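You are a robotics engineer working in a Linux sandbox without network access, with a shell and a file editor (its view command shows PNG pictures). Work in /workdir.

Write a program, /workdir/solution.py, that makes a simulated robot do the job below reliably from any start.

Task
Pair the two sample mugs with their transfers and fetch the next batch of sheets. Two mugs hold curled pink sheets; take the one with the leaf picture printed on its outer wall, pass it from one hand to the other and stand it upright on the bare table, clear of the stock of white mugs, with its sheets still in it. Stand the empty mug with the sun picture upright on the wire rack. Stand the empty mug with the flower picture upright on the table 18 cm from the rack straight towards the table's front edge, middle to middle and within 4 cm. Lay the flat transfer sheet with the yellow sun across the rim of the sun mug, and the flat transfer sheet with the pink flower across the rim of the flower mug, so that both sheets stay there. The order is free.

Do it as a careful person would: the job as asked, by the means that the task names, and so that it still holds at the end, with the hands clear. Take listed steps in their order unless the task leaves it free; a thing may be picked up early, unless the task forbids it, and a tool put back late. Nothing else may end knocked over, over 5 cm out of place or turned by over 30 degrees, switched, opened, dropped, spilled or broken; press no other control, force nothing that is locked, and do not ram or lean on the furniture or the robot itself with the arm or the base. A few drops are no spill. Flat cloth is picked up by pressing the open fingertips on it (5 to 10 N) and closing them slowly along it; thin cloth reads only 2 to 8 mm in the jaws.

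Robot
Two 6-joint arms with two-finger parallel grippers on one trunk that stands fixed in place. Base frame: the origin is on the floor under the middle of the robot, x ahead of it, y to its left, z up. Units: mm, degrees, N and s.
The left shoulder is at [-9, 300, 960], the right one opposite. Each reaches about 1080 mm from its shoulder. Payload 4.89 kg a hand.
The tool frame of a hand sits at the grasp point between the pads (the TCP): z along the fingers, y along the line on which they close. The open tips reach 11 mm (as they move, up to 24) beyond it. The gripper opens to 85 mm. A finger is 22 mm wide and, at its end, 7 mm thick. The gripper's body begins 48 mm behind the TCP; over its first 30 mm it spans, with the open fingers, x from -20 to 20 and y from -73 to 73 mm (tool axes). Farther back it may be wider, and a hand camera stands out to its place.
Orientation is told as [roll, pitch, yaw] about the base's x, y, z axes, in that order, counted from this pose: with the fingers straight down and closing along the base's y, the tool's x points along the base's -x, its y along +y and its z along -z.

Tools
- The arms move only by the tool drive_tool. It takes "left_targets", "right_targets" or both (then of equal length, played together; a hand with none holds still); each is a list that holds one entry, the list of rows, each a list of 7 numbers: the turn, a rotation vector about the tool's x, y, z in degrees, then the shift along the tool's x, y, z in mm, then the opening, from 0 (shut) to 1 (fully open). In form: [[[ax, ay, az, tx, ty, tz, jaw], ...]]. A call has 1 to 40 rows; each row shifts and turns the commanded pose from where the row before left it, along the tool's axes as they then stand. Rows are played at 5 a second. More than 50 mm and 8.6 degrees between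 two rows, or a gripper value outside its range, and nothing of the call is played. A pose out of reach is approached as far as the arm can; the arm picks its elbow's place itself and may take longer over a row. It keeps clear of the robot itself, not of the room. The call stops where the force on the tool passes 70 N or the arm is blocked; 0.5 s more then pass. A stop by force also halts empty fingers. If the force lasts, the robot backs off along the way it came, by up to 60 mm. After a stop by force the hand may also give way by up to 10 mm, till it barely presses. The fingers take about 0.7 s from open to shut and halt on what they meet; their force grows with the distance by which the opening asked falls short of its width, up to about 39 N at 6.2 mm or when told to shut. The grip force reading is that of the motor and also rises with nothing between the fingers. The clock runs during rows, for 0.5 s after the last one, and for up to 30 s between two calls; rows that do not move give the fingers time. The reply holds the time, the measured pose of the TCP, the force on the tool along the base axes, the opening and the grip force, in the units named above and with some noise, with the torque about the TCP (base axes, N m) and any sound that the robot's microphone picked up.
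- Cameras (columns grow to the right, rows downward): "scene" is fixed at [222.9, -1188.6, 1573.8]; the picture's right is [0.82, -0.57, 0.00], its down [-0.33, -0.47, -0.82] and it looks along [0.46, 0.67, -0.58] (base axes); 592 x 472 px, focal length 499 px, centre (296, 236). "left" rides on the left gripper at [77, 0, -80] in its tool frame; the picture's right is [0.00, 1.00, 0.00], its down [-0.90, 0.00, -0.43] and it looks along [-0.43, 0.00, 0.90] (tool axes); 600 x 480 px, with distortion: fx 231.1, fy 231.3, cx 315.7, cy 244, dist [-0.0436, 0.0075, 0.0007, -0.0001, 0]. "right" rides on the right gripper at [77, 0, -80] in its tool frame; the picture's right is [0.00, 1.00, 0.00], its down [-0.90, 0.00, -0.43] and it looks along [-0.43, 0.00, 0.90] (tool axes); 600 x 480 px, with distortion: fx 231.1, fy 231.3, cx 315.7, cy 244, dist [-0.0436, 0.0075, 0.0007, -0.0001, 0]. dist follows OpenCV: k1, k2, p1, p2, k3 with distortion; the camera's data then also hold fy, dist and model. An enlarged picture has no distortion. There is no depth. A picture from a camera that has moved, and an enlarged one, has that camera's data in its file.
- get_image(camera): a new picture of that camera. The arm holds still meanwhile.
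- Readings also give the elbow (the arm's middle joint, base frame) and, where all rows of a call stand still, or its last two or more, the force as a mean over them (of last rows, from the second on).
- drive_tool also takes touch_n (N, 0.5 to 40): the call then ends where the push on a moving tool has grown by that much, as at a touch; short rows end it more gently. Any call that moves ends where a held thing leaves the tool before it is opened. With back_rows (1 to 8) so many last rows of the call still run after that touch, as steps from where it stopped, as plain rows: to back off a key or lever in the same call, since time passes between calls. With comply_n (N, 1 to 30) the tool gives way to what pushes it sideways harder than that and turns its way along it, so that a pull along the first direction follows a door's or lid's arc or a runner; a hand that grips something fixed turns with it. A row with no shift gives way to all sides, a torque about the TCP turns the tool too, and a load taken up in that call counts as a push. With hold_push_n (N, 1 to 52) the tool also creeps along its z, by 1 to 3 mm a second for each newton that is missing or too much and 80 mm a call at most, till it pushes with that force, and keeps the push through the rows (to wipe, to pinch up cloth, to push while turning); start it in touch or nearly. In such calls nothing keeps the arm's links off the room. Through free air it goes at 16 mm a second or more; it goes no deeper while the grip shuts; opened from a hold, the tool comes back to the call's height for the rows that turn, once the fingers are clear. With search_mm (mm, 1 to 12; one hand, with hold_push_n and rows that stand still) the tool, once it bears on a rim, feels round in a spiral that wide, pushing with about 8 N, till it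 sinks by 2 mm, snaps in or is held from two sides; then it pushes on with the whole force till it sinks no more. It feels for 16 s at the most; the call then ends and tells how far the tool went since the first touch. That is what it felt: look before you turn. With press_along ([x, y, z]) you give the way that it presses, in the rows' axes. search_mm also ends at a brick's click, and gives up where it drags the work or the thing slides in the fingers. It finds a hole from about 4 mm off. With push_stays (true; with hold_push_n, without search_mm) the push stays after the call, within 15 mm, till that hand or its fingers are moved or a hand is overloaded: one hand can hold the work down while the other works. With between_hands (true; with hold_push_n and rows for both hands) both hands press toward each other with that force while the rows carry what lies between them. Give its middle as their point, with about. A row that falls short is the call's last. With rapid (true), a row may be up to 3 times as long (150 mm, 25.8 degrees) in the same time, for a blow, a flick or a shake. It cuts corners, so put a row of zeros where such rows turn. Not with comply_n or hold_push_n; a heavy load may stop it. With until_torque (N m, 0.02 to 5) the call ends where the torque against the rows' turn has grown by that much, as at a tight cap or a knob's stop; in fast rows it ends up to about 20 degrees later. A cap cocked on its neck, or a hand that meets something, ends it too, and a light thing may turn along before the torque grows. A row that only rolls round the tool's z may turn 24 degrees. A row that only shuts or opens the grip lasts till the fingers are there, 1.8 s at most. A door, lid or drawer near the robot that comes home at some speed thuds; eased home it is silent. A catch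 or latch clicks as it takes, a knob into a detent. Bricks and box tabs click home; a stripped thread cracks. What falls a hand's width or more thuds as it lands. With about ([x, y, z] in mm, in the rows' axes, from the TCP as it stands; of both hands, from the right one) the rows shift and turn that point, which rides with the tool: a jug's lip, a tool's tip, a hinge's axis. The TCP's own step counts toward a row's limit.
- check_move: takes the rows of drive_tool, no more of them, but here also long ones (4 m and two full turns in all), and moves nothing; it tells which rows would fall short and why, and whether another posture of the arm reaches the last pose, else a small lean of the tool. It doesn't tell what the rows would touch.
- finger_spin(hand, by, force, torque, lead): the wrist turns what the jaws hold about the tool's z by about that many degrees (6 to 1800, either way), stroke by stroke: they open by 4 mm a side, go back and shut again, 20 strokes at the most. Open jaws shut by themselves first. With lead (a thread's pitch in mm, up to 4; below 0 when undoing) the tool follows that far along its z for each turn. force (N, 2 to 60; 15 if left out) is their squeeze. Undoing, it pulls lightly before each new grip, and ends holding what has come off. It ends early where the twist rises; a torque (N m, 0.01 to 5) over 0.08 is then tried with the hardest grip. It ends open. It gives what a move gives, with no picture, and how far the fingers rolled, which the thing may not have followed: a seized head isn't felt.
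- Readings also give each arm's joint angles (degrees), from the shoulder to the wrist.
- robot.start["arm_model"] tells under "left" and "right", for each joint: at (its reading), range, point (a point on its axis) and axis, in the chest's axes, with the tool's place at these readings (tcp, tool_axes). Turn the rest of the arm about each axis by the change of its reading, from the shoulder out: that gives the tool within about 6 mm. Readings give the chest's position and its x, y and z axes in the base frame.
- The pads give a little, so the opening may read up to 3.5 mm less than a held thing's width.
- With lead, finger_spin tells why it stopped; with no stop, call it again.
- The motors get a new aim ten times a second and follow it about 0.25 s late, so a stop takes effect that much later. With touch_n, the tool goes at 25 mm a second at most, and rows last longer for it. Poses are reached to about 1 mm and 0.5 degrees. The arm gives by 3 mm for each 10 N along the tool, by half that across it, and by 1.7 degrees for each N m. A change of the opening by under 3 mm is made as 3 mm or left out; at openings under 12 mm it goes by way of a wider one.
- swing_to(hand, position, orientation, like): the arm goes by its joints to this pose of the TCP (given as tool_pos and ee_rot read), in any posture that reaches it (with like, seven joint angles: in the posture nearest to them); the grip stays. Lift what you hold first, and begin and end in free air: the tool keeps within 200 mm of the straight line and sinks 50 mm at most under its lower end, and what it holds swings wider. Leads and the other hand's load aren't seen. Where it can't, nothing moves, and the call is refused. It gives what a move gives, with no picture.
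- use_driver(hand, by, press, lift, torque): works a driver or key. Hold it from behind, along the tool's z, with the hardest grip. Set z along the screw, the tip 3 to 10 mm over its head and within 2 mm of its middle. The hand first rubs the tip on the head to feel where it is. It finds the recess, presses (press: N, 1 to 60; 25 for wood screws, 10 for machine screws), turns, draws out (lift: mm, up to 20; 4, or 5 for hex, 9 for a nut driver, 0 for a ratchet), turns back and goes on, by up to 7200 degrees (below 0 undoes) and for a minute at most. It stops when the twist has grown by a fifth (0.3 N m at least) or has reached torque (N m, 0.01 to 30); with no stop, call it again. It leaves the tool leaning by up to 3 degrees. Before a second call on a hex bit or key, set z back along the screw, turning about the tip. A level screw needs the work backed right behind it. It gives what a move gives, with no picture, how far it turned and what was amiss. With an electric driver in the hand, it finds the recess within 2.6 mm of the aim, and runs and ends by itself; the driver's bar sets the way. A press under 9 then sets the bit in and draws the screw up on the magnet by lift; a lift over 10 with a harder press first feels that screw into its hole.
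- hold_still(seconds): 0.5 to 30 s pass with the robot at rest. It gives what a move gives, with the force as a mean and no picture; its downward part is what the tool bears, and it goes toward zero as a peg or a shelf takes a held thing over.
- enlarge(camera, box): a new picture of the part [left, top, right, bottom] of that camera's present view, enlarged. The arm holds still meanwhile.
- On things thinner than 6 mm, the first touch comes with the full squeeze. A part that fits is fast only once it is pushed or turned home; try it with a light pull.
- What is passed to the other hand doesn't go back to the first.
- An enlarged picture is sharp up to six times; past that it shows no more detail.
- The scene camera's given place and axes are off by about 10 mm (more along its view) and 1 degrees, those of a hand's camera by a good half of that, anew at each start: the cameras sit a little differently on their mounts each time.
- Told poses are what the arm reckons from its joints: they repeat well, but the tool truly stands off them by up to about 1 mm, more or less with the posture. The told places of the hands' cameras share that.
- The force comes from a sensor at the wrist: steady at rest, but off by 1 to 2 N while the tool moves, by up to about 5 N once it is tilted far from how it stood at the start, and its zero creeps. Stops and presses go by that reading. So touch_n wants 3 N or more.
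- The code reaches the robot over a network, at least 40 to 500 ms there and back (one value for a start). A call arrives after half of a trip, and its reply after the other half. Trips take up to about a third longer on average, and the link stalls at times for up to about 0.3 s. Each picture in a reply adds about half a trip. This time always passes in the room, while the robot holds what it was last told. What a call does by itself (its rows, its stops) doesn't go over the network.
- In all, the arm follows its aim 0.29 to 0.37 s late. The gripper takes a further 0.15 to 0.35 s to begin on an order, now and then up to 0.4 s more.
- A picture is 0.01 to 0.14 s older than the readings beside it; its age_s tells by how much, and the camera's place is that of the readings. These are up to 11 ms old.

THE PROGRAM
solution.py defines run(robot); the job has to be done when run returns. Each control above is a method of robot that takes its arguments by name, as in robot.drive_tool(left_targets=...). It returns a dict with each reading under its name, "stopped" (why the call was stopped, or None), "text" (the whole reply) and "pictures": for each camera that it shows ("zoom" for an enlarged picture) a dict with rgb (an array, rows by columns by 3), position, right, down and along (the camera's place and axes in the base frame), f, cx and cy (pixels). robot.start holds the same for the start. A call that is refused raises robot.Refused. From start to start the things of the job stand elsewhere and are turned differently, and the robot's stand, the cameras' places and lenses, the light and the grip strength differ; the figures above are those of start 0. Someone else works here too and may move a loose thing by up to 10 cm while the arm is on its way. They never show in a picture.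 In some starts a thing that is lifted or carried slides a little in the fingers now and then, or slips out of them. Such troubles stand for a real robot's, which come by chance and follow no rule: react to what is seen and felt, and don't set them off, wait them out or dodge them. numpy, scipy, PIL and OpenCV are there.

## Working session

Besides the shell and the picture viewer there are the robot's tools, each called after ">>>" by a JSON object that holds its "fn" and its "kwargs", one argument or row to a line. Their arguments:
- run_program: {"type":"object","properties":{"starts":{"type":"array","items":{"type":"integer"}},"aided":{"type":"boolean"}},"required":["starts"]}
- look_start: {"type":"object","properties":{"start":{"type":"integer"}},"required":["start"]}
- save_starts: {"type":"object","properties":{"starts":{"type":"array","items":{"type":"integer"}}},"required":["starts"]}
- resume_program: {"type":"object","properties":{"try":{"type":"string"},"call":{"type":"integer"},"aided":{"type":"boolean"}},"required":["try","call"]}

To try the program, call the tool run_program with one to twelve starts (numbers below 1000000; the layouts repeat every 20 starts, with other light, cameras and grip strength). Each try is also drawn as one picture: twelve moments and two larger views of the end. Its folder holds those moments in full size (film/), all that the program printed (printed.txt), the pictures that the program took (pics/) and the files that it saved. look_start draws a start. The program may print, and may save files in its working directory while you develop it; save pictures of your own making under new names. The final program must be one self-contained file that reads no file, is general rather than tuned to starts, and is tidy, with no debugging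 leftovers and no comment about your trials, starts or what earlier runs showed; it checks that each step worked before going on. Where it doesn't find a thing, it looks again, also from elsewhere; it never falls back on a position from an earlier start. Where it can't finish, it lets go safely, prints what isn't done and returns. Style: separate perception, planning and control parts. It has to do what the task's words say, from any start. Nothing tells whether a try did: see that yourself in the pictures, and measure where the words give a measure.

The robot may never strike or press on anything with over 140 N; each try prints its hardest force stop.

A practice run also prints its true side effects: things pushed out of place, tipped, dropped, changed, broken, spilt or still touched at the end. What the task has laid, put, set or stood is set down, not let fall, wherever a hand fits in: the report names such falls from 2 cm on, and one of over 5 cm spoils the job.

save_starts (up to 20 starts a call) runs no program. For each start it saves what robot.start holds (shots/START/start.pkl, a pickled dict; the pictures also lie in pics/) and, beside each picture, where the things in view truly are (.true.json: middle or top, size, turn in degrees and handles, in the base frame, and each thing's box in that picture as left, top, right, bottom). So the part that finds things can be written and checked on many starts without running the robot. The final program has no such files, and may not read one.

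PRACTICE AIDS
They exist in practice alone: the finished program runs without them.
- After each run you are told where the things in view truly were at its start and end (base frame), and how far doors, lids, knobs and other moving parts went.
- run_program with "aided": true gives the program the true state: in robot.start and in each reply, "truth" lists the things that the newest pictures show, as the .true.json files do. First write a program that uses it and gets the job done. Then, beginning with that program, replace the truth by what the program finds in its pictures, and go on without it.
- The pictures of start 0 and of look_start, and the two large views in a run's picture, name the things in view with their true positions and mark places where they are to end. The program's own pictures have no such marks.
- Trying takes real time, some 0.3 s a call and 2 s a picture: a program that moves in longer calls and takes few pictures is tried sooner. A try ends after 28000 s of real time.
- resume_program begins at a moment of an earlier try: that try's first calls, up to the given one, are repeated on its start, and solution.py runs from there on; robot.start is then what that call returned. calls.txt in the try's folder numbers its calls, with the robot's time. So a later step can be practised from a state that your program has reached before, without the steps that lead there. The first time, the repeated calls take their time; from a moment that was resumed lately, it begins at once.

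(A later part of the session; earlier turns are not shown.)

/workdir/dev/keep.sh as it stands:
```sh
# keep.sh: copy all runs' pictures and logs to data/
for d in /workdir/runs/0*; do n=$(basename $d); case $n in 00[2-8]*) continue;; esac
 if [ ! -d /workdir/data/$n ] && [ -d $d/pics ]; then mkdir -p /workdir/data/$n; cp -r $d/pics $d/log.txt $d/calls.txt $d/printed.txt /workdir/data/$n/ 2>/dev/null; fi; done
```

>>> {"fn": "run_program", "kwargs": {
  "starts": [25,46,67,89,111,132,153,174]
}}

```text
start 25: the program ran to its end; ended at 328 s after 148 calls; force stops 0; side effects: none; picture: runs/011_start25/film.png
truly, at the start (base frame, mm): leaf holder mug middle [806.0, -775.0, 903.0], turned 128.0 degrees; work table top [686.0, 355.0, 760.0], turned -90.0 degrees; sun mug middle [647.0, -310.0, 808.0], turned 0.0 degrees; cooling rack top [756.0, -93.0, 780.0], turned -90.0 degrees; sun transfer sheet middle [470.0, -300.0, 760.0], its own corners [[419.0, -261.0, 760.0], [428.0, -349.0, 760.0], [521.0, -339.0, 760.0], [512.0, -251.0, 760.0]], 100% lying open; flower mug middle [851.0, -294.0, 808.0], turned 59.0 degrees; flower transfer sheet middle [460.0, -160.0, 760.0], its own corners [[420.0, -110.0, 760.0], [407.0, -197.0, 760.0], [500.0, -210.0, 760.0], [513.0, -123.0, 760.0]], 100% lying open; blank mug middle [592.0, -443.0, 808.0], turned 45.0 degrees; blank mug middle [510.0, -457.0, 808.0], turned 44.0 degrees; blank mug middle [648.0, -600.0, 903.0], turned -45.0 degrees; blank mug middle [675.0, -429.0, 808.0], turned 39.0 degrees; blank mug middle [584.0, -525.0, 808.0], turned 44.0 degrees; blank mug middle [643.0, -536.0, 808.0], turned -128.0 degrees; blank mug middle [482.0, -561.0, 808.0], turned -53.0 degrees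; blank mug middle [803.0, -524.0, 903.0], turned -60.0 degrees; blank mug middle [733.0, -452.0, 808.0], turned -131.0 degrees
truly, at the end (base frame, mm): leaf holder mug middle [800.0, 211.0, 808.0], turned -31.0 degrees; work table top [686.0, 355.0, 760.0], turned -90.0 degrees; sun mug middle [771.0, -96.0, 828.0], turned -1.0 degrees; cooling rack top [756.0, -93.0, 780.0], turned -90.0 degrees; sun transfer sheet middle [749.0, -94.0, 876.0], its own corners [[688.0, -73.0, 875.0], [724.0, -153.0, 875.0], [810.0, -115.0, 875.0], [775.0, -35.0, 875.0]], 100% lying open; flower mug middle [592.0, -93.0, 808.0], turned 1.0 degrees; flower transfer sheet middle [571.0, -91.0, 856.0], its own corners [[509.0, -74.0, 854.0], [549.0, -152.0, 855.0], [633.0, -109.0, 855.0], [593.0, -31.0, 855.0]], 100% lying open; blank mug middle [510.0, -457.0, 808.0], turned 44.0 degrees; blank mug middle [592.0, -443.0, 808.0], turned 45.0 degrees; blank mug middle [675.0, -429.0, 808.0], turned 39.0 degrees; blank mug middle [584.0, -525.0, 808.0], turned 44.0 degrees; blank mug middle [482.0, -561.0, 808.0], turned -53.0 degrees; leaf transfer sheet middle [766.0, 228.0, 815.0], its own corners [[765.0, 191.0, 767.0], [790.0, 256.0, 768.0], [793.0, 255.0, 861.0], [768.0, 189.0, 861.0]], 9% lying open; leaf transfer sheet middle [770.0, 227.0, 816.0], its own corners [[765.0, 191.0, 768.0], [793.0, 255.0, 767.0], [802.0, 252.0, 861.0], [770.0, 188.0, 862.0]], 12% lying open; hills transfer sheet middle [773.0, 225.0, 816.0], its own corners [[766.0, 190.0, 767.0], [793.0, 255.0, 767.0], [805.0, 250.0, 860.0], [779.0, 185.0, 860.0]], 17% lying open; blank mug middle [643.0, -536.0, 808.0], turned -128.0 degrees
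truly, parts that move: temperature dial turns from -55 (shut) to 55 (open) degrees: -0 at the start, -0 to -0 on the way, -0 at the end; tape roll turns from 0 (shut) to 360 (open) degrees: 3.3 at the start, 3.3 to 3.3 on the way, 3.3 at the end
Not done: the leaf mug's sheets kept in it.

start 46: the program ran to its end; ended at 336 s after 148 calls; force stops 0; side effects: none; picture: runs/011_start46/film.png
truly, at the start (base frame, mm): leaf holder mug middle [806.0, -775.0, 903.0], turned 128.0 degrees; work table top [686.0, 355.0, 760.0], turned -90.0 degrees; sun mug middle [647.0, -310.0, 808.0], turned 0.0 degrees; cooling rack top [741.0, -109.0, 780.0], turned -90.0 degrees; sun transfer sheet middle [470.0, -300.0, 760.0], its own corners [[419.0, -261.0, 760.0], [428.0, -349.0, 760.0], [521.0, -339.0, 760.0], [512.0, -251.0, 760.0]], 100% lying open; flower mug middle [847.0, -310.0, 808.0], turned 0.0 degrees; flower transfer sheet middle [460.0, -160.0, 760.0], its own corners [[420.0, -110.0, 760.0], [407.0, -197.0, 760.0], [500.0, -210.0, 760.0], [513.0, -123.0, 760.0]], 100% lying open; blank mug middle [474.0, -731.0, 808.0], turned -138.0 degrees; blank mug middle [484.0, -646.0, 808.0], turned -49.0 degrees; tape strip middle [583.0, -726.0, 934.0], its own corners [[569.0, -703.0, 932.0], [560.0, -711.0, 932.0], [596.0, -749.0, 937.0], [604.0, -741.0, 937.0]], 100% lying open; blank mug middle [463.0, -815.0, 808.0], turned -121.0 degrees; blank mug middle [482.0, -561.0, 808.0], turned -53.0 degrees; tape strip middle [615.0, -761.0, 951.0], its own corners [[605.0, -741.0, 937.0], [596.0, -749.0, 937.0], [625.0, -780.0, 966.0], [634.0, -772.0, 966.0]], 100% lying open; blank mug middle [580.0, -713.0, 808.0], turned -45.0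 degrees; blank mug middle [551.0, -602.0, 808.0], turned 118.0 degrees; blank mug middle [624.0, -656.0, 903.0], turned 123.0 degrees
truly, at the end (base frame, mm): leaf holder mug middle [790.0, 196.0, 808.0], turned -39.0 degrees; work table top [686.0, 355.0, 760.0], turned -90.0 degrees; sun mug middle [756.0, -109.0, 828.0], turned 0.0 degrees; cooling rack top [741.0, -109.0, 780.0], turned -90.0 degrees; sun transfer sheet middle [736.0, -108.0, 876.0], its own corners [[676.0, -87.0, 875.0], [711.0, -167.0, 875.0], [797.0, -130.0, 875.0], [762.0, -49.0, 875.0]], 100% lying open; flower mug middle [577.0, -109.0, 808.0], turned -1.0 degrees; flower transfer sheet middle [557.0, -106.0, 856.0], its own corners [[497.0, -85.0, 855.0], [532.0, -166.0, 855.0], [618.0, -127.0, 855.0], [582.0, -47.0, 855.0]], 100% lying open; blank mug middle [510.0, -457.0, 808.0], turned 44.0 degrees; blank mug middle [592.0, -443.0, 808.0], turned 45.0 degrees; blank mug middle [675.0, -429.0, 808.0], turned 39.0 degrees; blank mug middle [584.0, -525.0, 808.0], turned 44.0 degrees; blank mug middle [482.0, -561.0, 808.0], turned -53.0 degrees; leaf transfer sheet middle [760.0, 216.0, 814.0], its own corners [[755.0, 179.0, 767.0], [788.0, 241.0, 767.0], [789.0, 240.0, 861.0], [755.0, 178.0, 861.0]], 6% lying open; leaf transfer sheet middle [766.0, 215.0, 814.0], its own corners [[755.0, 178.0, 767.0], [798.0, 235.0, 767.0], [799.0, 235.0, 861.0], [755.0, 178.0, 861.0]], 6% lying open; blank mug middle [643.0, -536.0, 808.0], turned -128.0 degrees; wire cooling rack middle [741.0, -109.0, 770.0], turned -90.0 degrees
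truly, parts that move: tape roll turns from 0 (shut) to 360 (open) degrees: 3.3 at the start, 3.3 to 3.3 on the way, 3.3 at the end
The job is done.

start 67: the program ran to its end; ended at 686 s after 271 calls; force stops 0; side effects: none; picture: runs/011_start67/film.png
truly, at the start (base frame, mm): leaf holder mug middle [806.0, -875.0, 903.0], turned 128.0 degrees; work table top [686.0, 255.0, 760.0], turned -90.0 degrees; sun mug middle [647.0, -410.0, 808.0], turned 0.0 degrees; cooling rack top [737.0, -184.0, 780.0], turned -90.0 degrees; sun transfer sheet middle [470.0, -400.0, 760.0], its own corners [[419.0, -361.0, 760.0], [428.0, -449.0, 760.0], [521.0, -439.0, 760.0], [512.0, -351.0, 760.0]], 100% lying open; flower mug middle [826.0, -386.0, 808.0], turned 134.0 degrees; flower transfer sheet middle [460.0, -260.0, 760.0], its own corners [[420.0, -210.0, 760.0], [407.0, -297.0, 760.0], [500.0, -310.0, 760.0], [513.0, -223.0, 760.0]], 100% lying open; wire cooling rack middle [737.0, -184.0, 770.0], turned -90.0 degrees; blank mug middle [484.0, -746.0, 808.0], turned -49.0 degrees; blank mug middle [474.0, -831.0, 808.0], turned -138.0 degrees; blank mug middle [463.0, -915.0, 808.0], turned -121.0 degrees; blank mug middle [482.0, -661.0, 808.0], turned -53.0 degrees; tape strip middle [583.0, -826.0, 934.0], its own corners [[569.0, -803.0, 932.0], [560.0, -811.0, 932.0], [596.0, -849.0, 937.0], [604.0, -841.0, 937.0]], 100% lying open; tape strip middle [615.0, -861.0, 951.0], its own corners [[605.0, -841.0, 937.0], [596.0, -849.0, 937.0], [625.0, -880.0, 966.0], [634.0, -872.0, 966.0]], 100% lying open; blank mug middle [481.0, -992.0, 808.0], turned -128.0 degrees
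truly, at the end (base frame, mm): leaf holder mug middle [805.0, -876.0, 903.0], turned 128.0 degrees; work table top [686.0, 255.0, 760.0], turned -90.0 degrees; sun mug middle [754.0, -187.0, 828.0], turned 0.0 degrees; cooling rack top [737.0, -184.0, 780.0], turned -90.0 degrees; sun transfer sheet middle [733.0, -185.0, 876.0], its own corners [[672.0, -164.0, 875.0], [709.0, -244.0, 875.0], [794.0, -205.0, 875.0], [758.0, -125.0, 875.0]], 100% lying open; flower mug middle [547.0, -199.0, 808.0], turned -126.0 degrees; flower transfer sheet middle [554.0, -183.0, 856.0], its own corners [[494.0, -159.0, 854.0], [526.0, -241.0, 855.0], [613.0, -207.0, 855.0], [582.0, -125.0, 855.0]], 100% lying open; wire cooling rack middle [737.0, -184.0, 770.0], turned -90.0 degrees; blank mug middle [510.0, -557.0, 808.0], turned 44.0 degrees; blank mug middle [592.0, -543.0, 808.0], turned 45.0 degrees; blank mug middle [675.0, -529.0, 808.0], turned 39.0 degrees; mug press middle [715.0, 727.0, 827.0], turned -90.0 degrees; blank mug middle [733.0, -552.0, 808.0], turned -131.0 degrees; blank mug middle [584.0, -625.0, 808.0], turned 44.0 degrees; blank mug middle [482.0, -661.0, 808.0], turned -53.0 degrees
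truly, parts that move: temperature dial turns from -55 (shut) to 55 (open) degrees: -0 at the start, -0 to -0 on the way, -0 at the end; tape roll turns from 0 (shut) to 360 (open) degrees: 3.3 at the start, 3.3 to 3.3 on the way, 3.3 at the end
Trouble with the leaf mug passed on and stood on the table: the mug is not seen in the hand.
Trouble with the leaf mug passed on and stood on the table: the mug is not seen in the hand.
Trouble with the leaf mug passed on and stood on the table: the mug is not seen in the hand.
Trouble with the leaf mug passed on and stood on the table: the mug is not seen in the hand.
Not done: the leaf mug passed on and stood on the table.

start 89: the program ran to its end; ended at 378 s after 148 calls; force stops 0; side effects: none; picture: runs/011_start89/film.png
truly, at the start (base frame, mm): leaf holder mug middle [806.0, -825.0, 903.0], turned 128.0 degrees; work table top [686.0, 305.0, 760.0], turned -90.0 degrees; sun mug middle [647.0, -360.0, 808.0], turned 0.0 degrees; cooling rack top [739.0, -113.0, 780.0], turned -90.0 degrees; sun transfer sheet middle [470.0, -350.0, 760.0], its own corners [[419.0, -311.0, 760.0], [428.0, -399.0, 760.0], [521.0, -389.0, 760.0], [512.0, -301.0, 760.0]], 100% lying open; flower mug middle [838.0, -365.0, 808.0], turned -16.0 degrees; flower transfer sheet middle [460.0, -210.0, 760.0], its own corners [[420.0, -160.0, 760.0], [407.0, -247.0, 760.0], [500.0, -260.0, 760.0], [513.0, -173.0, 760.0]], 100% lying open; blank mug middle [474.0, -781.0, 808.0], turned -138.0 degrees; blank mug middle [463.0, -865.0, 808.0], turned -121.0 degrees; blank mug middle [484.0, -696.0, 808.0], turned -49.0 degrees; blank mug middle [482.0, -611.0, 808.0], turned -53.0 degrees; wire cooling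 rack middle [739.0, -113.0, 770.0], turned -90.0 degrees; tape strip middle [583.0, -776.0, 934.0], its own corners [[569.0, -753.0, 932.0], [560.0, -761.0, 932.0], [596.0, -799.0, 937.0], [604.0, -791.0, 937.0]], 100% lying open; blank mug middle [481.0, -942.0, 808.0], turned -128.0 degrees; tape strip middle [615.0, -811.0, 951.0], its own corners [[605.0, -791.0, 937.0], [596.0, -799.0, 937.0], [625.0, -830.0, 966.0], [634.0, -822.0, 966.0]], 100% lying open; blank mug middle [569.0, -857.0, 808.0], turned -30.0 degrees
truly, at the end (base frame, mm): leaf holder mug middle [801.0, 190.0, 808.0], turned -30.0 degrees; work table top [686.0, 305.0, 760.0], turned -90.0 degrees; sun mug middle [755.0, -115.0, 828.0], turned 0.0 degrees; cooling rack top [739.0, -113.0, 780.0], turned -90.0 degrees; sun transfer sheet middle [734.0, -114.0, 876.0], its own corners [[674.0, -93.0, 874.0], [709.0, -173.0, 875.0], [795.0, -136.0, 875.0], [760.0, -55.0, 875.0]], 100% lying open; flower mug middle [575.0, -117.0, 808.0], turned -17.0 degrees; flower transfer sheet middle [555.0, -110.0, 856.0], its own corners [[495.0, -89.0, 854.0], [530.0, -169.0, 855.0], [616.0, -132.0, 855.0], [581.0, -51.0, 855.0]], 100% lying open; blank mug middle [510.0, -507.0, 808.0], turned 44.0 degrees; blank mug middle [592.0, -493.0, 808.0], turned 45.0 degrees; blank mug middle [675.0, -479.0, 808.0], turned 39.0 degrees; temperature dial middle [649.0, 703.0, 856.0], turned to -0.0 degrees (shut -55.0, open 55.0); wire cooling rack middle [739.0, -113.0, 770.0], turned -90.0 degrees; leaf transfer sheet middle [768.0, 205.0, 815.0], its own corners [[767.0, 169.0, 767.0], [790.0, 234.0, 768.0], [794.0, 233.0, 862.0], [771.0, 166.0, 861.0]], 10% lying open; leaf transfer sheet middle [771.0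, 205.0, 815.0], its own corners [[767.0, 169.0, 768.0], [793.0, 234.0, 767.0], [801.0, 231.0, 861.0], [773.0, 166.0, 861.0]], 13% lying open; hills transfer sheet middle [775.0, 203.0, 816.0], its own corners [[768.0, 168.0, 767.0], [793.0, 234.0, 767.0], [806.0, 228.0, 860.0], [782.0, 163.0, 860.0]], 19% lying open; blank mug middle [584.0, -575.0, 808.0], turned 44.0 degrees
truly, parts that move: tape roll turns from 0 (shut) to 360 (open) degrees: 3.3 at the start, 3.3 to 3.3 on the way, 3.3 at the end; brown gift box lid turns from 0 (shut) to 125 (open) degrees: -0 at the start, -0 to -0 on the way, -0 at the end; temperature dial turns from -55 (shut) to 55 (open) degrees: -0 at the start, -0 to -0 on the way, -0 at the end
The job is done.

start 111: the program ran to its end; ended at 453 s after 198 calls; force stops 0; side effects: none; picture: runs/011_start111/film.png
truly, at the start (base frame, mm): leaf holder mug middle [806.0, -825.0, 903.0], turned 128.0 degrees; work table top [686.0, 305.0, 760.0], turned -90.0 degrees; sun mug middle [647.0, -360.0, 808.0], turned 0.0 degrees; cooling rack top [755.0, -31.0, 780.0], turned -90.0 degrees; sun transfer sheet middle [470.0, -350.0, 760.0], its own corners [[419.0, -311.0, 760.0], [428.0, -399.0, 760.0], [521.0, -389.0, 760.0], [512.0, -301.0, 760.0]], 100% lying open; flower mug middle [853.0, -333.0, 808.0], turned 96.0 degrees; flower transfer sheet middle [460.0, -210.0, 760.0], its own corners [[420.0, -160.0, 760.0], [407.0, -247.0, 760.0], [500.0, -260.0, 760.0], [513.0, -173.0, 760.0]], 100% lying open; blank mug middle [648.0, -650.0, 903.0], turned -45.0 degrees; blank mug middle [727.0, -667.0, 903.0], turned -60.0 degrees; blank mug middle [624.0, -707.0, 903.0], turned 123.0 degrees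; blank mug middle [592.0, -493.0, 808.0], turned 45.0 degrees; blank mug middle [803.0, -574.0, 903.0], turned -60.0 degrees; blank mug middle [584.0, -575.0, 808.0], turned 44.0 degrees; tape strip middle [582.0, -776.0, 934.0], its own corners [[569.0, -753.0, 932.0], [560.0, -761.0, 932.0], [596.0, -799.0, 937.0], [604.0, -791.0, 937.0]], 100% lying open; blank mug middle [510.0, -507.0, 808.0], turned 44.0 degrees; blank mug middle [643.0, -586.0, 808.0], turned -128.0 degrees
truly, at the end (base frame, mm): leaf holder mug middle [796.0, 266.0, 808.0], turned -55.0 degrees; work table top [686.0, 305.0, 760.0], turned -90.0 degrees; sun mug middle [770.0, -32.0, 828.0], turned 1.0 degrees; cooling rack top [755.0, -31.0, 780.0], turned -90.0 degrees; sun transfer sheet middle [750.0, -30.0, 876.0], its own corners [[690.0, -8.0, 875.0], [725.0, -89.0, 875.0], [811.0, -51.0, 875.0], [776.0, 29.0, 875.0]], 100% lying open; flower mug middle [564.0, -46.0, 808.0], turned -120.0 degrees; flower transfer sheet middle [570.0, -30.0, 856.0], its own corners [[508.0, -15.0, 854.0], [551.0, -91.0, 855.0], [633.0, -46.0, 855.0], [590.0, 31.0, 855.0]], 100% lying open; blank mug middle [510.0, -507.0, 808.0], turned 44.0 degrees; blank mug middle [592.0, -493.0, 808.0], turned 45.0 degrees; leaf transfer sheet middle [771.0, 294.0, 814.0], its own corners [[756.0, 260.0, 767.0], [805.0, 311.0, 767.0], [805.0, 310.0, 861.0], [756.0, 260.0, 861.0]], 5% lying open; leaf transfer sheet middle [775.0, 292.0, 815.0], its own corners [[756.0, 260.0, 768.0], [810.0, 306.0, 767.0], [812.0, 304.0, 861.0], [757.0, 259.0, 862.0]], 6% lying open; hills transfer sheet middle [778.0, 286.0, 815.0], its own corners [[764.0, 252.0, 767.0], [810.0, 305.0, 767.0], [813.0, 303.0, 861.0], [767.0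, 250.0, 861.0]], 9% lying open; blank mug middle [675.0, -480.0, 808.0], turned 39.0 degrees; blank mug middle [584.0, -575.0, 808.0], turned 44.0 degrees; blank mug middle [482.0, -611.0, 808.0], turned -53.0 degrees; blank mug middle [733.0, -502.0, 808.0], turned -131.0 degrees
truly, parts that move: tape roll turns from 0 (shut) to 360 (open) degrees: 3.3 at the start, 3.3 to 3.3 on the way, 3.3 at the end; brown gift box lid turns from 0 (shut) to 125 (open) degrees: -0 at the start, -0 to -0 on the way, -0 at the end
Trouble with the leaf mug passed on and stood on the table: the leaf mug is out of reach.
Trouble with the leaf mug passed on and stood on the table: the mug is not seen in the hand.
The job is done.

start 132: the program ran to its end; ended at 472 s after 185 calls; force stops 0; side effects: none; picture: runs/011_start132/film.png
truly, at the start (base frame, mm): leaf holder mug middle [806.0, -825.0, 903.0], turned 128.0 degrees; work table top [686.0, 305.0, 760.0], turned -90.0 degrees; sun mug middle [647.0, -360.0, 808.0], turned 0.0 degrees; cooling rack top [732.0, 10.0, 780.0], turned -90.0 degrees; sun transfer sheet middle [470.0, -350.0, 760.0], its own corners [[419.0, -311.0, 760.0], [428.0, -399.0, 760.0], [521.0, -389.0, 760.0], [512.0, -301.0, 760.0]], 100% lying open; flower mug middle [847.0, -360.0, 808.0], turned 0.0 degrees; flower transfer sheet middle [460.0, -210.0, 760.0], its own corners [[420.0, -160.0, 760.0], [407.0, -247.0, 760.0], [500.0, -260.0, 760.0], [513.0, -173.0, 760.0]], 100% lying open; blank mug middle [648.0, -650.0, 903.0], turned -45.0 degrees; blank mug middle [592.0, -493.0, 808.0], turned 45.0 degrees; blank mug middle [675.0, -479.0, 808.0], turned 39.0 degrees; blank mug middle [803.0, -574.0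, 903.0], turned -60.0 degrees; blank mug middle [510.0, -507.0, 808.0], turned 44.0 degrees; blank mug middle [733.0, -502.0, 808.0], turned -131.0 degrees; blank mug middle [727.0, -667.0, 903.0], turned -59.0 degrees; blank mug middle [643.0, -586.0, 808.0], turned -128.0 degrees; blank mug middle [584.0, -575.0, 808.0], turned 44.0 degrees
truly, at the end (base frame, mm): leaf holder mug middle [771.0, 308.0, 808.0], turned -53.0 degrees; work table top [686.0, 305.0, 760.0], turned -90.0 degrees; sun mug middle [748.0, 7.0, 828.0], turned 0.0 degrees; cooling rack top [732.0, 10.0, 780.0], turned -90.0 degrees; sun transfer sheet middle [728.0, 9.0, 876.0], its own corners [[667.0, 30.0, 875.0], [703.0, -51.0, 875.0], [788.0, -13.0, 875.0], [753.0, 68.0, 875.0]], 100% lying open; flower mug middle [571.0, 8.0, 808.0], turned -2.0 degrees; flower transfer sheet middle [550.0, 10.0, 856.0], its own corners [[487.0, 22.0, 854.0], [535.0, -52.0, 855.0], [614.0, -1.0, 855.0], [566.0, 73.0, 855.0]], 100% lying open; leaf transfer sheet middle [747.0, 335.0, 815.0], its own corners [[732.0, 301.0, 768.0], [779.0, 353.0, 767.0], [782.0, 351.0, 861.0], [733.0, 300.0, 862.0]], 7% lying open; leaf transfer sheet middle [751.0, 333.0, 815.0], its own corners [[732.0, 300.0, 768.0], [785.0, 348.0, 767.0], [788.0, 345.0, 861.0], [733.0, 299.0, 862.0]], 9% lying open; hills transfer sheet middle [754.0, 328.0, 815.0], its own corners [[740.0, 294.0, 768.0], [785.0, 348.0, 767.0], [789.0, 344.0, 861.0], [742.0, 291.0, 861.0]], 9% lying open; blank mug middle [510.0, -507.0, 808.0], turned 44.0 degrees; blank mug middle [592.0, -493.0, 808.0], turned 45.0 degrees; blank mug middle [675.0, -479.0, 808.0], turned 39.0 degrees; blank mug middle [584.0, -575.0, 808.0], turned 44.0 degrees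; blank mug middle [482.0, -611.0, 808.0], turned -53.0 degrees; blank mug middle [733.0, -502.0, 808.0], turned -131.0 degrees
truly, parts that move: tape roll turns from 0 (shut) to 360 (open) degrees: 3.3 at the start, 3.3 to 3.3 on the way, 3.3 at the end; brown gift box lid turns from 0 (shut) to 125 (open) degrees: -0 at the start, -0 to -0 on the way, -0 at the end
Trouble with the leaf mug passed on and stood on the table: the mug is not seen in the hand.
The job is done.

start 153: the program ran to its end; ended at 345 s after 154 calls; force stops 0; side effects: none; picture: runs/011_start153/film.png
truly, at the start (base frame, mm): leaf holder mug middle [756.0, -875.0, 903.0], turned 128.0 degrees; work table top [636.0, 255.0, 760.0], turned -90.0 degrees; sun mug middle [597.0, -410.0, 808.0], turned 0.0 degrees; cooling rack top [696.0, -217.0, 780.0], turned -90.0 degrees; sun transfer sheet middle [420.0, -400.0, 760.0], its own corners [[369.0, -361.0, 760.0], [378.0, -449.0, 760.0], [471.0, -439.0, 760.0], [462.0, -351.0, 760.0]], 100% lying open; flower mug middle [797.0, -410.0, 808.0], turned 0.0 degrees; flower transfer sheet middle [410.0, -260.0, 760.0], its own corners [[370.0, -210.0, 760.0], [357.0, -297.0, 760.0], [450.0, -310.0, 760.0], [463.0, -223.0, 760.0]], 100% lying open; blank mug middle [460.0, -557.0, 808.0], turned 44.0 degrees; blank mug middle [542.0, -543.0, 808.0], turned 45.0 degrees; wire cooling rack middle [696.0, -217.0, 770.0], turned -90.0 degrees; blank mug middle [625.0, -530.0, 808.0], turned 39.0 degrees; blank mug middle [598.0, -700.0, 903.0], turned -45.0 degrees; blank mug middle [534.0, -625.0, 808.0], turned 44.0 degrees; blank mug middle [432.0, -661.0, 808.0], turned -53.0 degrees; blank mug middle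 [593.0, -636.0, 808.0], turned -128.0 degrees; blank mug middle [683.0, -552.0, 808.0], turned -131.0 degrees
truly, at the end (base frame, mm): leaf holder mug middle [739.0, 107.0, 808.0], turned -63.0 degrees; work table top [636.0, 255.0, 760.0], turned -90.0 degrees; sun mug middle [711.0, -217.0, 828.0], turned 0.0 degrees; cooling rack top [696.0, -217.0, 780.0], turned -90.0 degrees; sun transfer sheet middle [690.0, -215.0, 876.0], its own corners [[629.0, -194.0, 875.0], [665.0, -275.0, 875.0], [751.0, -237.0, 875.0], [715.0, -156.0, 875.0]], 100% lying open; flower mug middle [531.0, -217.0, 808.0], turned -2.0 degrees; flower transfer sheet middle [511.0, -215.0, 856.0], its own corners [[453.0, -187.0, 855.0], [480.0, -271.0, 855.0], [570.0, -242.0, 855.0], [543.0, -158.0, 855.0]], 100% lying open; wire cooling rack middle [696.0, -217.0, 770.0], turned -90.0 degrees; blank mug middle [542.0, -543.0, 808.0], turned 45.0 degrees; blank mug middle [460.0, -557.0, 808.0], turned 44.0 degrees; blank mug middle [625.0, -530.0, 808.0], turned 39.0 degrees; mug press middle [665.0, 727.0, 827.0], turned -90.0 degrees; leaf transfer sheet middle [719.0, 137.0, 815.0], its own corners [[700.0, 105.0, 768.0], [754.0, 150.0, 767.0], [756.0, 148.0, 861.0], [700.0, 105.0, 862.0]], 6% lying open; leaf transfer sheet middle [724.0, 134.0, 815.0], its own corners [[700.0, 105.0, 768.0], [760.0, 142.0, 767.0], [762.0, 140.0, 861.0], [700.0, 104.0, 862.0]], 7% lying open; blank mug middle [683.0, -552.0, 808.0], turned -131.0 degrees; brown gift box lid middle [906.0, 499.0, 864.0], turned to -0.0 degrees (shut 0.0, open 125.0)
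truly, parts that move: brown gift box lid turns from 0 (shut) to 125 (open) degrees: -0 at the start, -0 to -0 on the way, -0 at the end; tape roll turns from 0 (shut) to 360 (open) degrees: 3.3 at the start, 3.3 to 3.3 on the way, 3.3 at the end
The job is done.

start 174: the program ran to its end; ended at 431 s after 183 calls; force stops 0; side effects: none; picture: runs/011_start174/film.png
truly, at the start (base frame, mm): leaf holder mug middle [756.0, -825.0, 903.0], turned 128.0 degrees; work table top [636.0, 305.0, 760.0], turned -90.0 degrees; sun mug middle [597.0, -360.0, 808.0], turned 0.0 degrees; cooling rack top [695.0, -133.0, 780.0], turned -90.0 degrees; sun transfer sheet middle [420.0, -350.0, 760.0], its own corners [[369.0, -311.0, 760.0], [378.0, -399.0, 760.0], [471.0, -389.0, 760.0], [462.0, -301.0, 760.0]], 100% lying open; flower mug middle [797.0, -360.0, 808.0], turned 0.0 degrees; flower transfer sheet middle [410.0, -210.0, 760.0], its own corners [[370.0, -160.0, 760.0], [357.0, -247.0, 760.0], [450.0, -260.0, 760.0], [463.0, -173.0, 760.0]], 100% lying open; blank mug middle [424.0, -781.0, 808.0], turned -138.0 degrees; blank mug middle [413.0, -865.0, 808.0], turned -121.0 degrees; blank mug middle [434.0, -696.0, 808.0], turned -49.0 degrees; wire cooling rack middle [695.0, -133.0, 770.0], turned -90.0 degrees; tape strip middle [532.0, -776.0, 934.0], its own corners [[519.0, -753.0, 932.0], [510.0, -761.0, 932.0], [546.0, -799.0, 937.0], [554.0, -791.0, 937.0]], 100% lying open; blank mug middle [432.0, -611.0, 808.0], turned -53.0 degrees; blank mug middle [431.0, -942.0, 808.0], turned -128.0 degrees; tape strip middle [565.0, -811.0, 951.0], its own corners [[554.0, -791.0, 937.0], [546.0, -799.0, 937.0], [575.0,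 -831.0, 966.0], [584.0, -822.0, 966.0]], 100% lying open; blank mug middle [519.0, -858.0, 808.0], turned -30.0 degrees
truly, at the end (base frame, mm): leaf holder mug middle [744.0, 164.0, 808.0], turned -58.0 degrees; sun mug middle [708.0, -134.0, 828.0], turned 0.0 degrees; cooling rack top [695.0, -133.0, 780.0], turned -90.0 degrees; sun transfer sheet middle [688.0, -133.0, 876.0], its own corners [[627.0, -112.0, 875.0], [663.0, -192.0, 875.0], [749.0, -154.0, 875.0], [713.0, -74.0, 875.0]], 100% lying open; flower mug middle [529.0, -135.0, 808.0], turned 1.0 degrees; flower transfer sheet middle [509.0, -134.0, 856.0], its own corners [[450.0, -109.0, 854.0], [480.0, -191.0, 855.0], [568.0, -159.0, 855.0], [538.0, -76.0, 855.0]], 100% lying open; blank mug middle [542.0, -493.0, 808.0], turned 45.0 degrees; blank mug middle [460.0, -507.0, 808.0], turned 44.0 degrees; blank mug middle [625.0, -480.0, 808.0], turned 39.0 degrees; wire cooling rack middle [695.0, -133.0, 770.0], turned -90.0 degrees; leaf transfer sheet middle [722.0, 193.0, 814.0], its own corners [[704.0, 160.0, 767.0], [757.0, 207.0, 767.0], [758.0, 206.0, 861.0], [705.0, 159.0, 861.0]], 7% lying open; leaf transfer sheet middle [727.0, 190.0, 814.0], its own corners [[705.0, 160.0, 767.0], [764.0, 200.0, 767.0], [765.0, 199.0, 861.0], [705.0, 159.0, 861.0]], 5% lying open; hills transfer sheet middle [730.0, 184.0, 814.0], its own corners [[714.0, 150.0, 767.0], [764.0, 199.0, 767.0], [765.0, 198.0, 861.0], [714.0, 150.0, 861.0]], 6% lying open; blank mug middle [683.0, -502.0, 808.0], turned -131.0 degrees; blank mug middle [534.0, -575.0, 808.0], turned 44.0 degrees; blank mug middle [593.0, -586.0, 808.0], turned -128.0 degrees
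truly, parts that move: temperature dial turns from -55 (shut) to 55 (open) degrees: -0 at the start, -0 to -0 on the way, -0 at the end; brown gift box lid turns from 0 (shut) to 125 (open) degrees: -0 at the start, -0 to -0 on the way, -0 at the end; tape roll turns from 0 (shut) to 360 (open) degrees: 3.3 at the start, 3.3 to 20.8 on the way, 20.3 at the end
Trouble with the leaf mug passed on and stood on the table: the right hand did not reach [440.0, -809.0, 919.0]: it fell short.
The job is done.
```

```bash
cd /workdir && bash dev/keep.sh
for s in 67 111 132 174; do echo == $s; grep -nE "calibrate|find_printed \('leaf', Mug|>>>> (hand_over|clear|stand)|fit_rim \(None" -A1 data/011_start$s/log.txt | grep -v '^--' | grep -E "^[0-9]+.#" | cut -c1-170 | head -30; done; sed -n 24,60p data/011_start174/log.txt | cut -c1-250
```

```text
== 67
15:# calibrate (759.7, [1.94, 4.34, -8.12, -0.22, -0.01, 0.48])
16-# find_front_edge Edge(point=array([ 327. , -248. ,  759.7]), inward=np.float64(-0.13189446558447207))
31:# find_printed ('leaf', Mug(rim=array([ 818. , -890. ,  950.7]), strength=0.6183841228485107, handle=None), {'sun': 0, 'flower': 0, 'leaf': 126})
32-# find_handle 126.0
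46:# >>>> hand_over
48:# fit_rim (None, 'guess', array([568.2,  39.8, 907.8]))
49:# fit_rim (None, 'guess', array([568.2,  39.8, 899.8]))
50:# fit_rim (None, 'guess', array([568.2,  39.8, 891.8]))
51:# >>>> clear_hands
86:# find_printed ('leaf', Mug(rim=array([ 816. , -890. ,  950.7]), strength=0.6207523345947266, handle=None), {'sun': 0, 'flower': 0, 'leaf': 126})
87-# find_handle 123.0
101:# >>>> hand_over
103:# fit_rim (None, 'guess', array([568.1,  39.3, 907.3]))
104:# fit_rim (None, 'guess', array([568.1,  39.3, 899.3]))
105:# fit_rim (None, 'guess', array([568.1,  39.3, 891.3]))
106:# >>>> clear_hands
150:# find_printed ('leaf', Mug(rim=array([ 816. , -890. ,  950.7]), strength=0.6639220714569092, handle=None), {'sun': 0, 'flower': 0, 'leaf': 407})
151-# find_handle 123.0
165:# >>>> hand_over
167:# fit_rim (None, 'guess', array([568.1,  39.4, 907. ]))
168:# fit_rim (None, 'guess', array([568.1,  39.4, 899. ]))
169:# fit_rim (None, 'guess', array([568.1,  39.4, 891. ]))
170:# >>>> clear_hands
214:# find_printed ('leaf', Mug(rim=array([ 816. , -890. ,  950.7]), strength=0.6397501230239868, handle=None), {'sun': 0, 'flower': 0, 'leaf': 382})
215-# find_handle 123.0
229:# >>>> hand_over
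231:# fit_rim (None, 'guess', array([567.7,  39.5, 907.5]))
232:# fit_rim (None, 'guess', array([567.7,  39.5, 899.5]))
233:# fit_rim (None, 'guess', array([567.7,  39.5, 891.5]))
234:# >>>> clear_hands
== 111
15:# calibrate (760.4, [-3.33, -2.27, -4.13, 0.31, 0.15, -0.72])
16-# find_front_edge Edge(point=array([ 325.8, -225. ,  760.4]), inward=np.float64(0.053850463152914654))
31:# find_printed ('leaf', Mug(rim=array([ 816. , -838. ,  951.4]), strength=0.6416534781455994, handle=None), {'sun': 0, 'flower': 0, 'leaf': 252})
32-# find_handle -78.0
33:# >>>> clear_hands
34-# >>>> survey
62:# find_printed ('leaf', Mug(rim=array([ 816. , -840. ,  951.4]), strength=0.6204318404197693, handle=None), {'sun': 0, 'flower': 0, 'leaf': 260})
63-# find_handle 123.0
77:# >>>> hand_over
79:# fit_rim (None, 'guess', array([545.7,  40.4, 907.7]))
80:# fit_rim (None, 'guess', array([545.7,  40.4, 899.7]))
81:# fit_rim (None, 'guess', array([545.7,  40.4, 891.7]))
82:# >>>> clear_hands
117:# find_printed ('leaf', Mug(rim=array([ 816. , -840. ,  951.4]), strength=0.6449376940727234, handle=None), {'sun': 0, 'flower': 0, 'leaf': 239})
118-# find_handle 120.0
132:# >>>> hand_over
145:# >>>> stand_leaf_mug
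== 132
15:# calibrate (759.9, [5.43, 0.56, 10.45, 0.14, 0.12, -0.08])
16-# find_front_edge Edge(point=array([ 326.1, -192. ,  759.9]), inward=np.float64(0.08431562465893273))
31:# find_printed ('leaf', Mug(rim=array([ 818. , -840. ,  950.9]), strength=0.6415123343467712, handle=None), {'sun': 0, 'flower': 0, 'leaf': 226})
32-# find_handle 126.0
46:# >>>> hand_over
52:# fit_rim (None, 'guess', array([526.4,  39.9, 888.8]))
53:# fit_rim (None, 'guess', array([526.4,  39.9, 880.8]))
54:# fit_rim (None, 'guess', array([526.4,  39.9, 872.8]))
55:# >>>> clear_hands
92:# find_printed ('leaf', Mug(rim=array([ 820. , -838. ,  950.9]), strength=0.7290284037590027, handle=None), {'sun': 0, 'flower': 0, 'leaf': 222})
93-# find_handle 120.0
107:# >>>> hand_over
120:# >>>> stand_leaf_mug
== 174
15:# calibrate (760.4, [-0.34, 1.84, 3.43, -0.07, -0.05, -0.08])
16-# find_front_edge Edge(point=array([ 273.8, -270. ,  760.4]), inward=np.float64(-0.11699986923007516))
40:# find_printed ('leaf', Mug(rim=array([ 434. , -770. ,  855.9]), strength=0.5223137140274048, handle=None), {'sun': 0, 'flower': 1633, 'leaf': 588})
41-# find_handle -39.0
43:# >>>> clear_hands
83:# find_printed ('leaf', Mug(rim=array([ 766. , -840. ,  951.4]), strength=0.5997424125671387, handle=None), {'sun': 0, 'flower': 0, 'leaf': 361})
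84-# find_handle 126.0
98:# >>>> hand_over
111:# >>>> stand_leaf_mug
# >>>> fetch_leaf_mug
14 t=42.9 r p=[700.8, -760.1, 1098.8] r=[-0.3, 24.9, 170.0] F=[-0.5, -0.1, -1.7] M=[-0.04, -0.21, 0.01] w=85.1 g=0.1 
15 get_image {'camera': 'right'}
16 t=45.3 r p=[729.6, -900.0, 1068.9] r=[0.1, 30.1, 160.0] F=[-0.4, -0.3, -1.6] M=[-0.06, -0.21, 0.03] w=85.1 g=0.1 
17 get_image {'camera': 'right'}
18 t=47.5 r p=[719.8, -1000.1, 1060.6] r=[0.1, 34.9, 152.2] F=[-0.9, -0.5, -1.5] M=[-0.07, -0.26, 0.06] w=85.1 g=0.1 
19 get_image {'camera': 'right'}
# find_printed ('leaf', None, None)
20 t=51.6 r p=[640.1, -1079.6, 1059.7] r=[0.0, 34.9, 144.8] F=[-0.4, -0.5, -0.8] M=[-0.02, -0.15, 0.04] w=85.1 g=0.1 
21 get_image {'camera': 'right'}
22 t=54.6 r p=[830.5, -929.5, 1060.2] r=[0.0, 38.2, 157.8] F=[-0.8, -0.8, -1.4] M=[-0.02, -0.28, 0.09] w=85.1 g=0.0 
23 get_image {'camera': 'right'}
24 t=58.1 r p=[558.9, -881.4, 1081.2] r=[-0.2, 25.1, 154.9] F=[-0.5, -0.5, -1.4] M=[-0.01, -0.19, 0.03] w=85.1 g=0.1 
25 get_image {'camera': 'right'}
26 t=61.8 r p=[799.1, -598.7, 1079.2] r=[-0.2, 27.9, -179.9] F=[-0.8, -0.3, -1.7] M=[-0.01, -0.27, 0.02] w=85.1 g=0.0 
27 get_image {'camera': 'right'}
# find_printed ('leaf', Mug(rim=array([ 434. , -770. ,  855.9]), strength=0.5223137140274048, handle=None), {'sun': 0, 'flower': 1633, 'leaf': 588})
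# find_handle -39.0
28 t=70.3 r p=[441.1, -813.3, 927.2] r=[2.0, 28.1, -80.1] F=[3.2, -1.0, 18.3] M=[0.25, -0.69, -0.03] w=86.4 g=2.0 
# >>>> clear_hands
29 t=72.2 r p=[442.8, -824.6, 946.0] r=[0.0, 27.8, -81.0] F=[0.7, 1.0, -1.0] M=[-0.04, 0.11, 0.07] w=85.1 g=0.0 
30 t=74.1 r p=[442.7, -824.7, 1062.3] r=[0.0, 27.8, -81.0] F=[0.9, 0.5, -1.1] M=[0.03, 0.13, 0.08] w=85.1 g=0.0 
# >>>> survey
31 t=78.4 r p=[559.8, -299.1, 1078.6] r=[-0.1, 0.3, 0.1] F=[-0.4, -0.8, -0.2] M=[0.1, -0.09, 0.0] w=85.1 g=0.1 
32 get_image {'camera': 'right'}
33 t=82.3 r p=[560.1, -329.6, 1029.7] r=[-0.2, -0.2, 79.7] F=[0.1, -0.6, -0.6] M=[0.08, 0.03, 0.01] w=85.1 g=0.0 
34 get_image {'camera': 'right'}
35 t=86.4 r p=[768.8, -199.8, 1039.9] r=[0.0, -9.8, 0.2] F=[-0.5, -0.2, -0.9] M=[-0.01, -0.11, -0.01] w=85.1 g=0.0 
36 get_image {'camera': 'right'}
37 t=89.7 r p=[679.8, 49.9, 1049.9] r=[0.0, -0.2, -29.8] F=[0.0, -0.4, -0.5] M=[0.06, -0.02, 0.01] w=85.1 g=0.1 
38 get_image {'camera': 'right'}
39 t=93.1 r p=[559.9, -200.0, 1009.3] r=[-0.1, 15.1, -90.3] F=[0.7, 0.7, -1.0] M=[-0.06, 0.12, 0.05] w=85.1 g=0.1 
40 get_image {'camera': 'right'}
41 t=96.2 r p=[480.2, -259.9, 1000.8] r=[0.1, 19.9, -139.9] F=[0.7, 0.6, -1.6] M=[-0.04, 0.01, 0.01] w=85.1 g=0.0 
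42 get_image {'camera': 'right'}
# find_front_edge Edge(point=array([ 273.8, -267. ,  760.4]), inward=np.float64(-0.12757898010676055))
# find_rack Rectangle(centre=array([ 692. , -136. ,  780.9]), angle=0.0, size=array([152., 177.]))
```

```bash
cd /workdir && ls data/011_start174/pics | grep png | head -24 | tr '\n' ' '; cat dev/mont.py; d=data/011_start174/pics; python dev/mont.py v/a.png 3 1 $(ls $d/*_right.png | sed -n 8,13p)
```

```text
000_left.png 000_right.png 000_scene.png 004_right.png 006_right.png 009_right.png 011_right.png 014_right.png 016_right.png 019_right.png 021_right.png 023_right.png 026_right.png 028_right.png 031_right.png 033_right.png 040_right.png 042_right.png 045_right.png 047_right.png 050_right.png 052_right.png 055_right.png 057_right.png import sys,cv2,numpy as np
def mont(ims,cols,scale=1.0,labels=None):
    out=[]
    for i,im in enumerate(ims):
        if isinstance(im,str): im=cv2.imread(im)
        im=cv2.resize(im,None,fx=scale,fy=scale,interpolation=cv2.INTER_AREA if scale<1 else cv2.INTER_CUBIC)
        if labels: cv2.putText(im,str(labels[i]),(4,16),0,0.55,(0,255,255),2)
        out.append(im)
    h=max(i.shape[0] for i in out);w=max(i.shape[1] for i in out)
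    rows=(len(out)+cols-1)//cols
    M=np.zeros((rows*h,cols*w,3),np.uint8)
    for i,im in enumerate(out):
        r,c=divmod(i,cols);M[r*h:r*h+im.shape[0],c*w:c*w+im.shape[1]]=im
    return M
if __name__=='__main__':
    o,cols,s=sys.argv[1],int(sys.argv[2]),float(sys.argv[3])
    cv2.imwrite(o,mont(sys.argv[4:],cols,s,['/'.join(a.split('/')[-3::2]) for a in sys.argv[4:]]))
```

View /workdir/v/a.png

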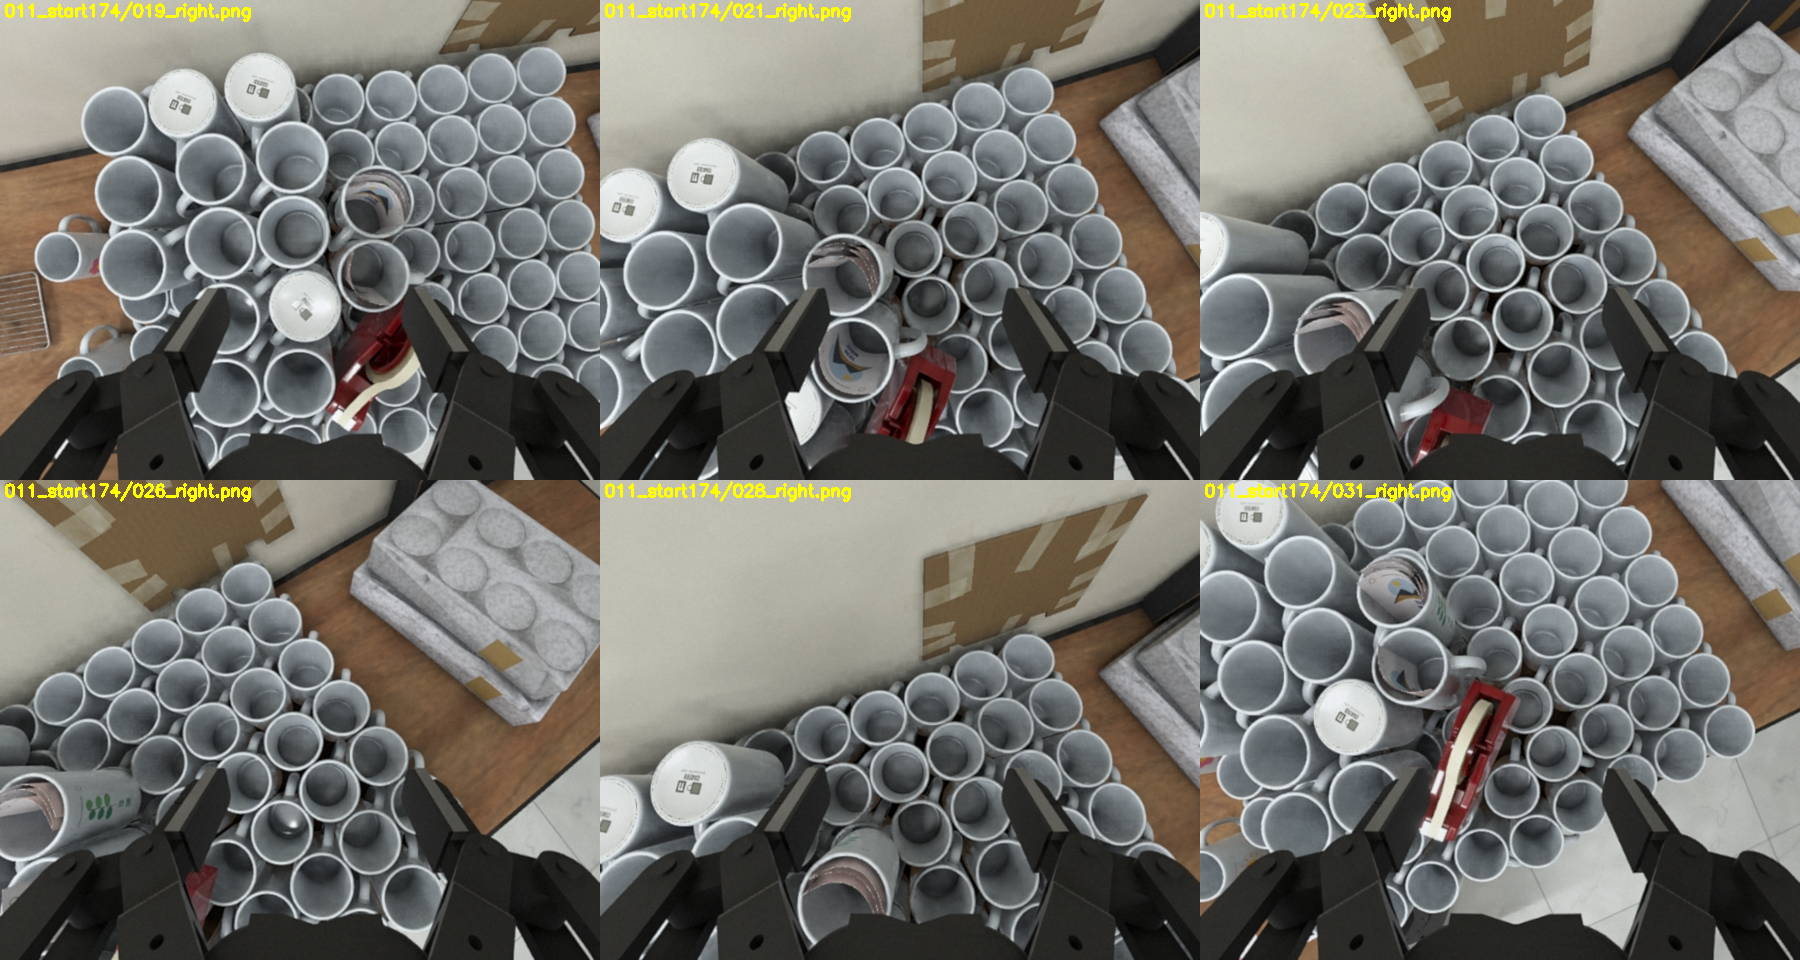

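```bash
cd /workdir && d=data/011_start67/pics; e=data/011_start132/pics; ls $d/*_right.png | sed -n 8,14p; python dev/mont.py v/a.png 3 1 $(ls $d/*_right.png | sed -n 11,13p) $(ls $e/*_right.png | sed -n 13,14p) $(ls data/011_start25/pics/*_left.png | tail -1)
```

```text
data/011_start67/pics/019_right.png
data/011_start67/pics/021_right.png
data/011_start67/pics/023_right.png
data/011_start67/pics/026_right.png
data/011_start67/pics/029_right.png
data/011_start67/pics/040_right.png
data/011_start67/pics/052_right.png
```

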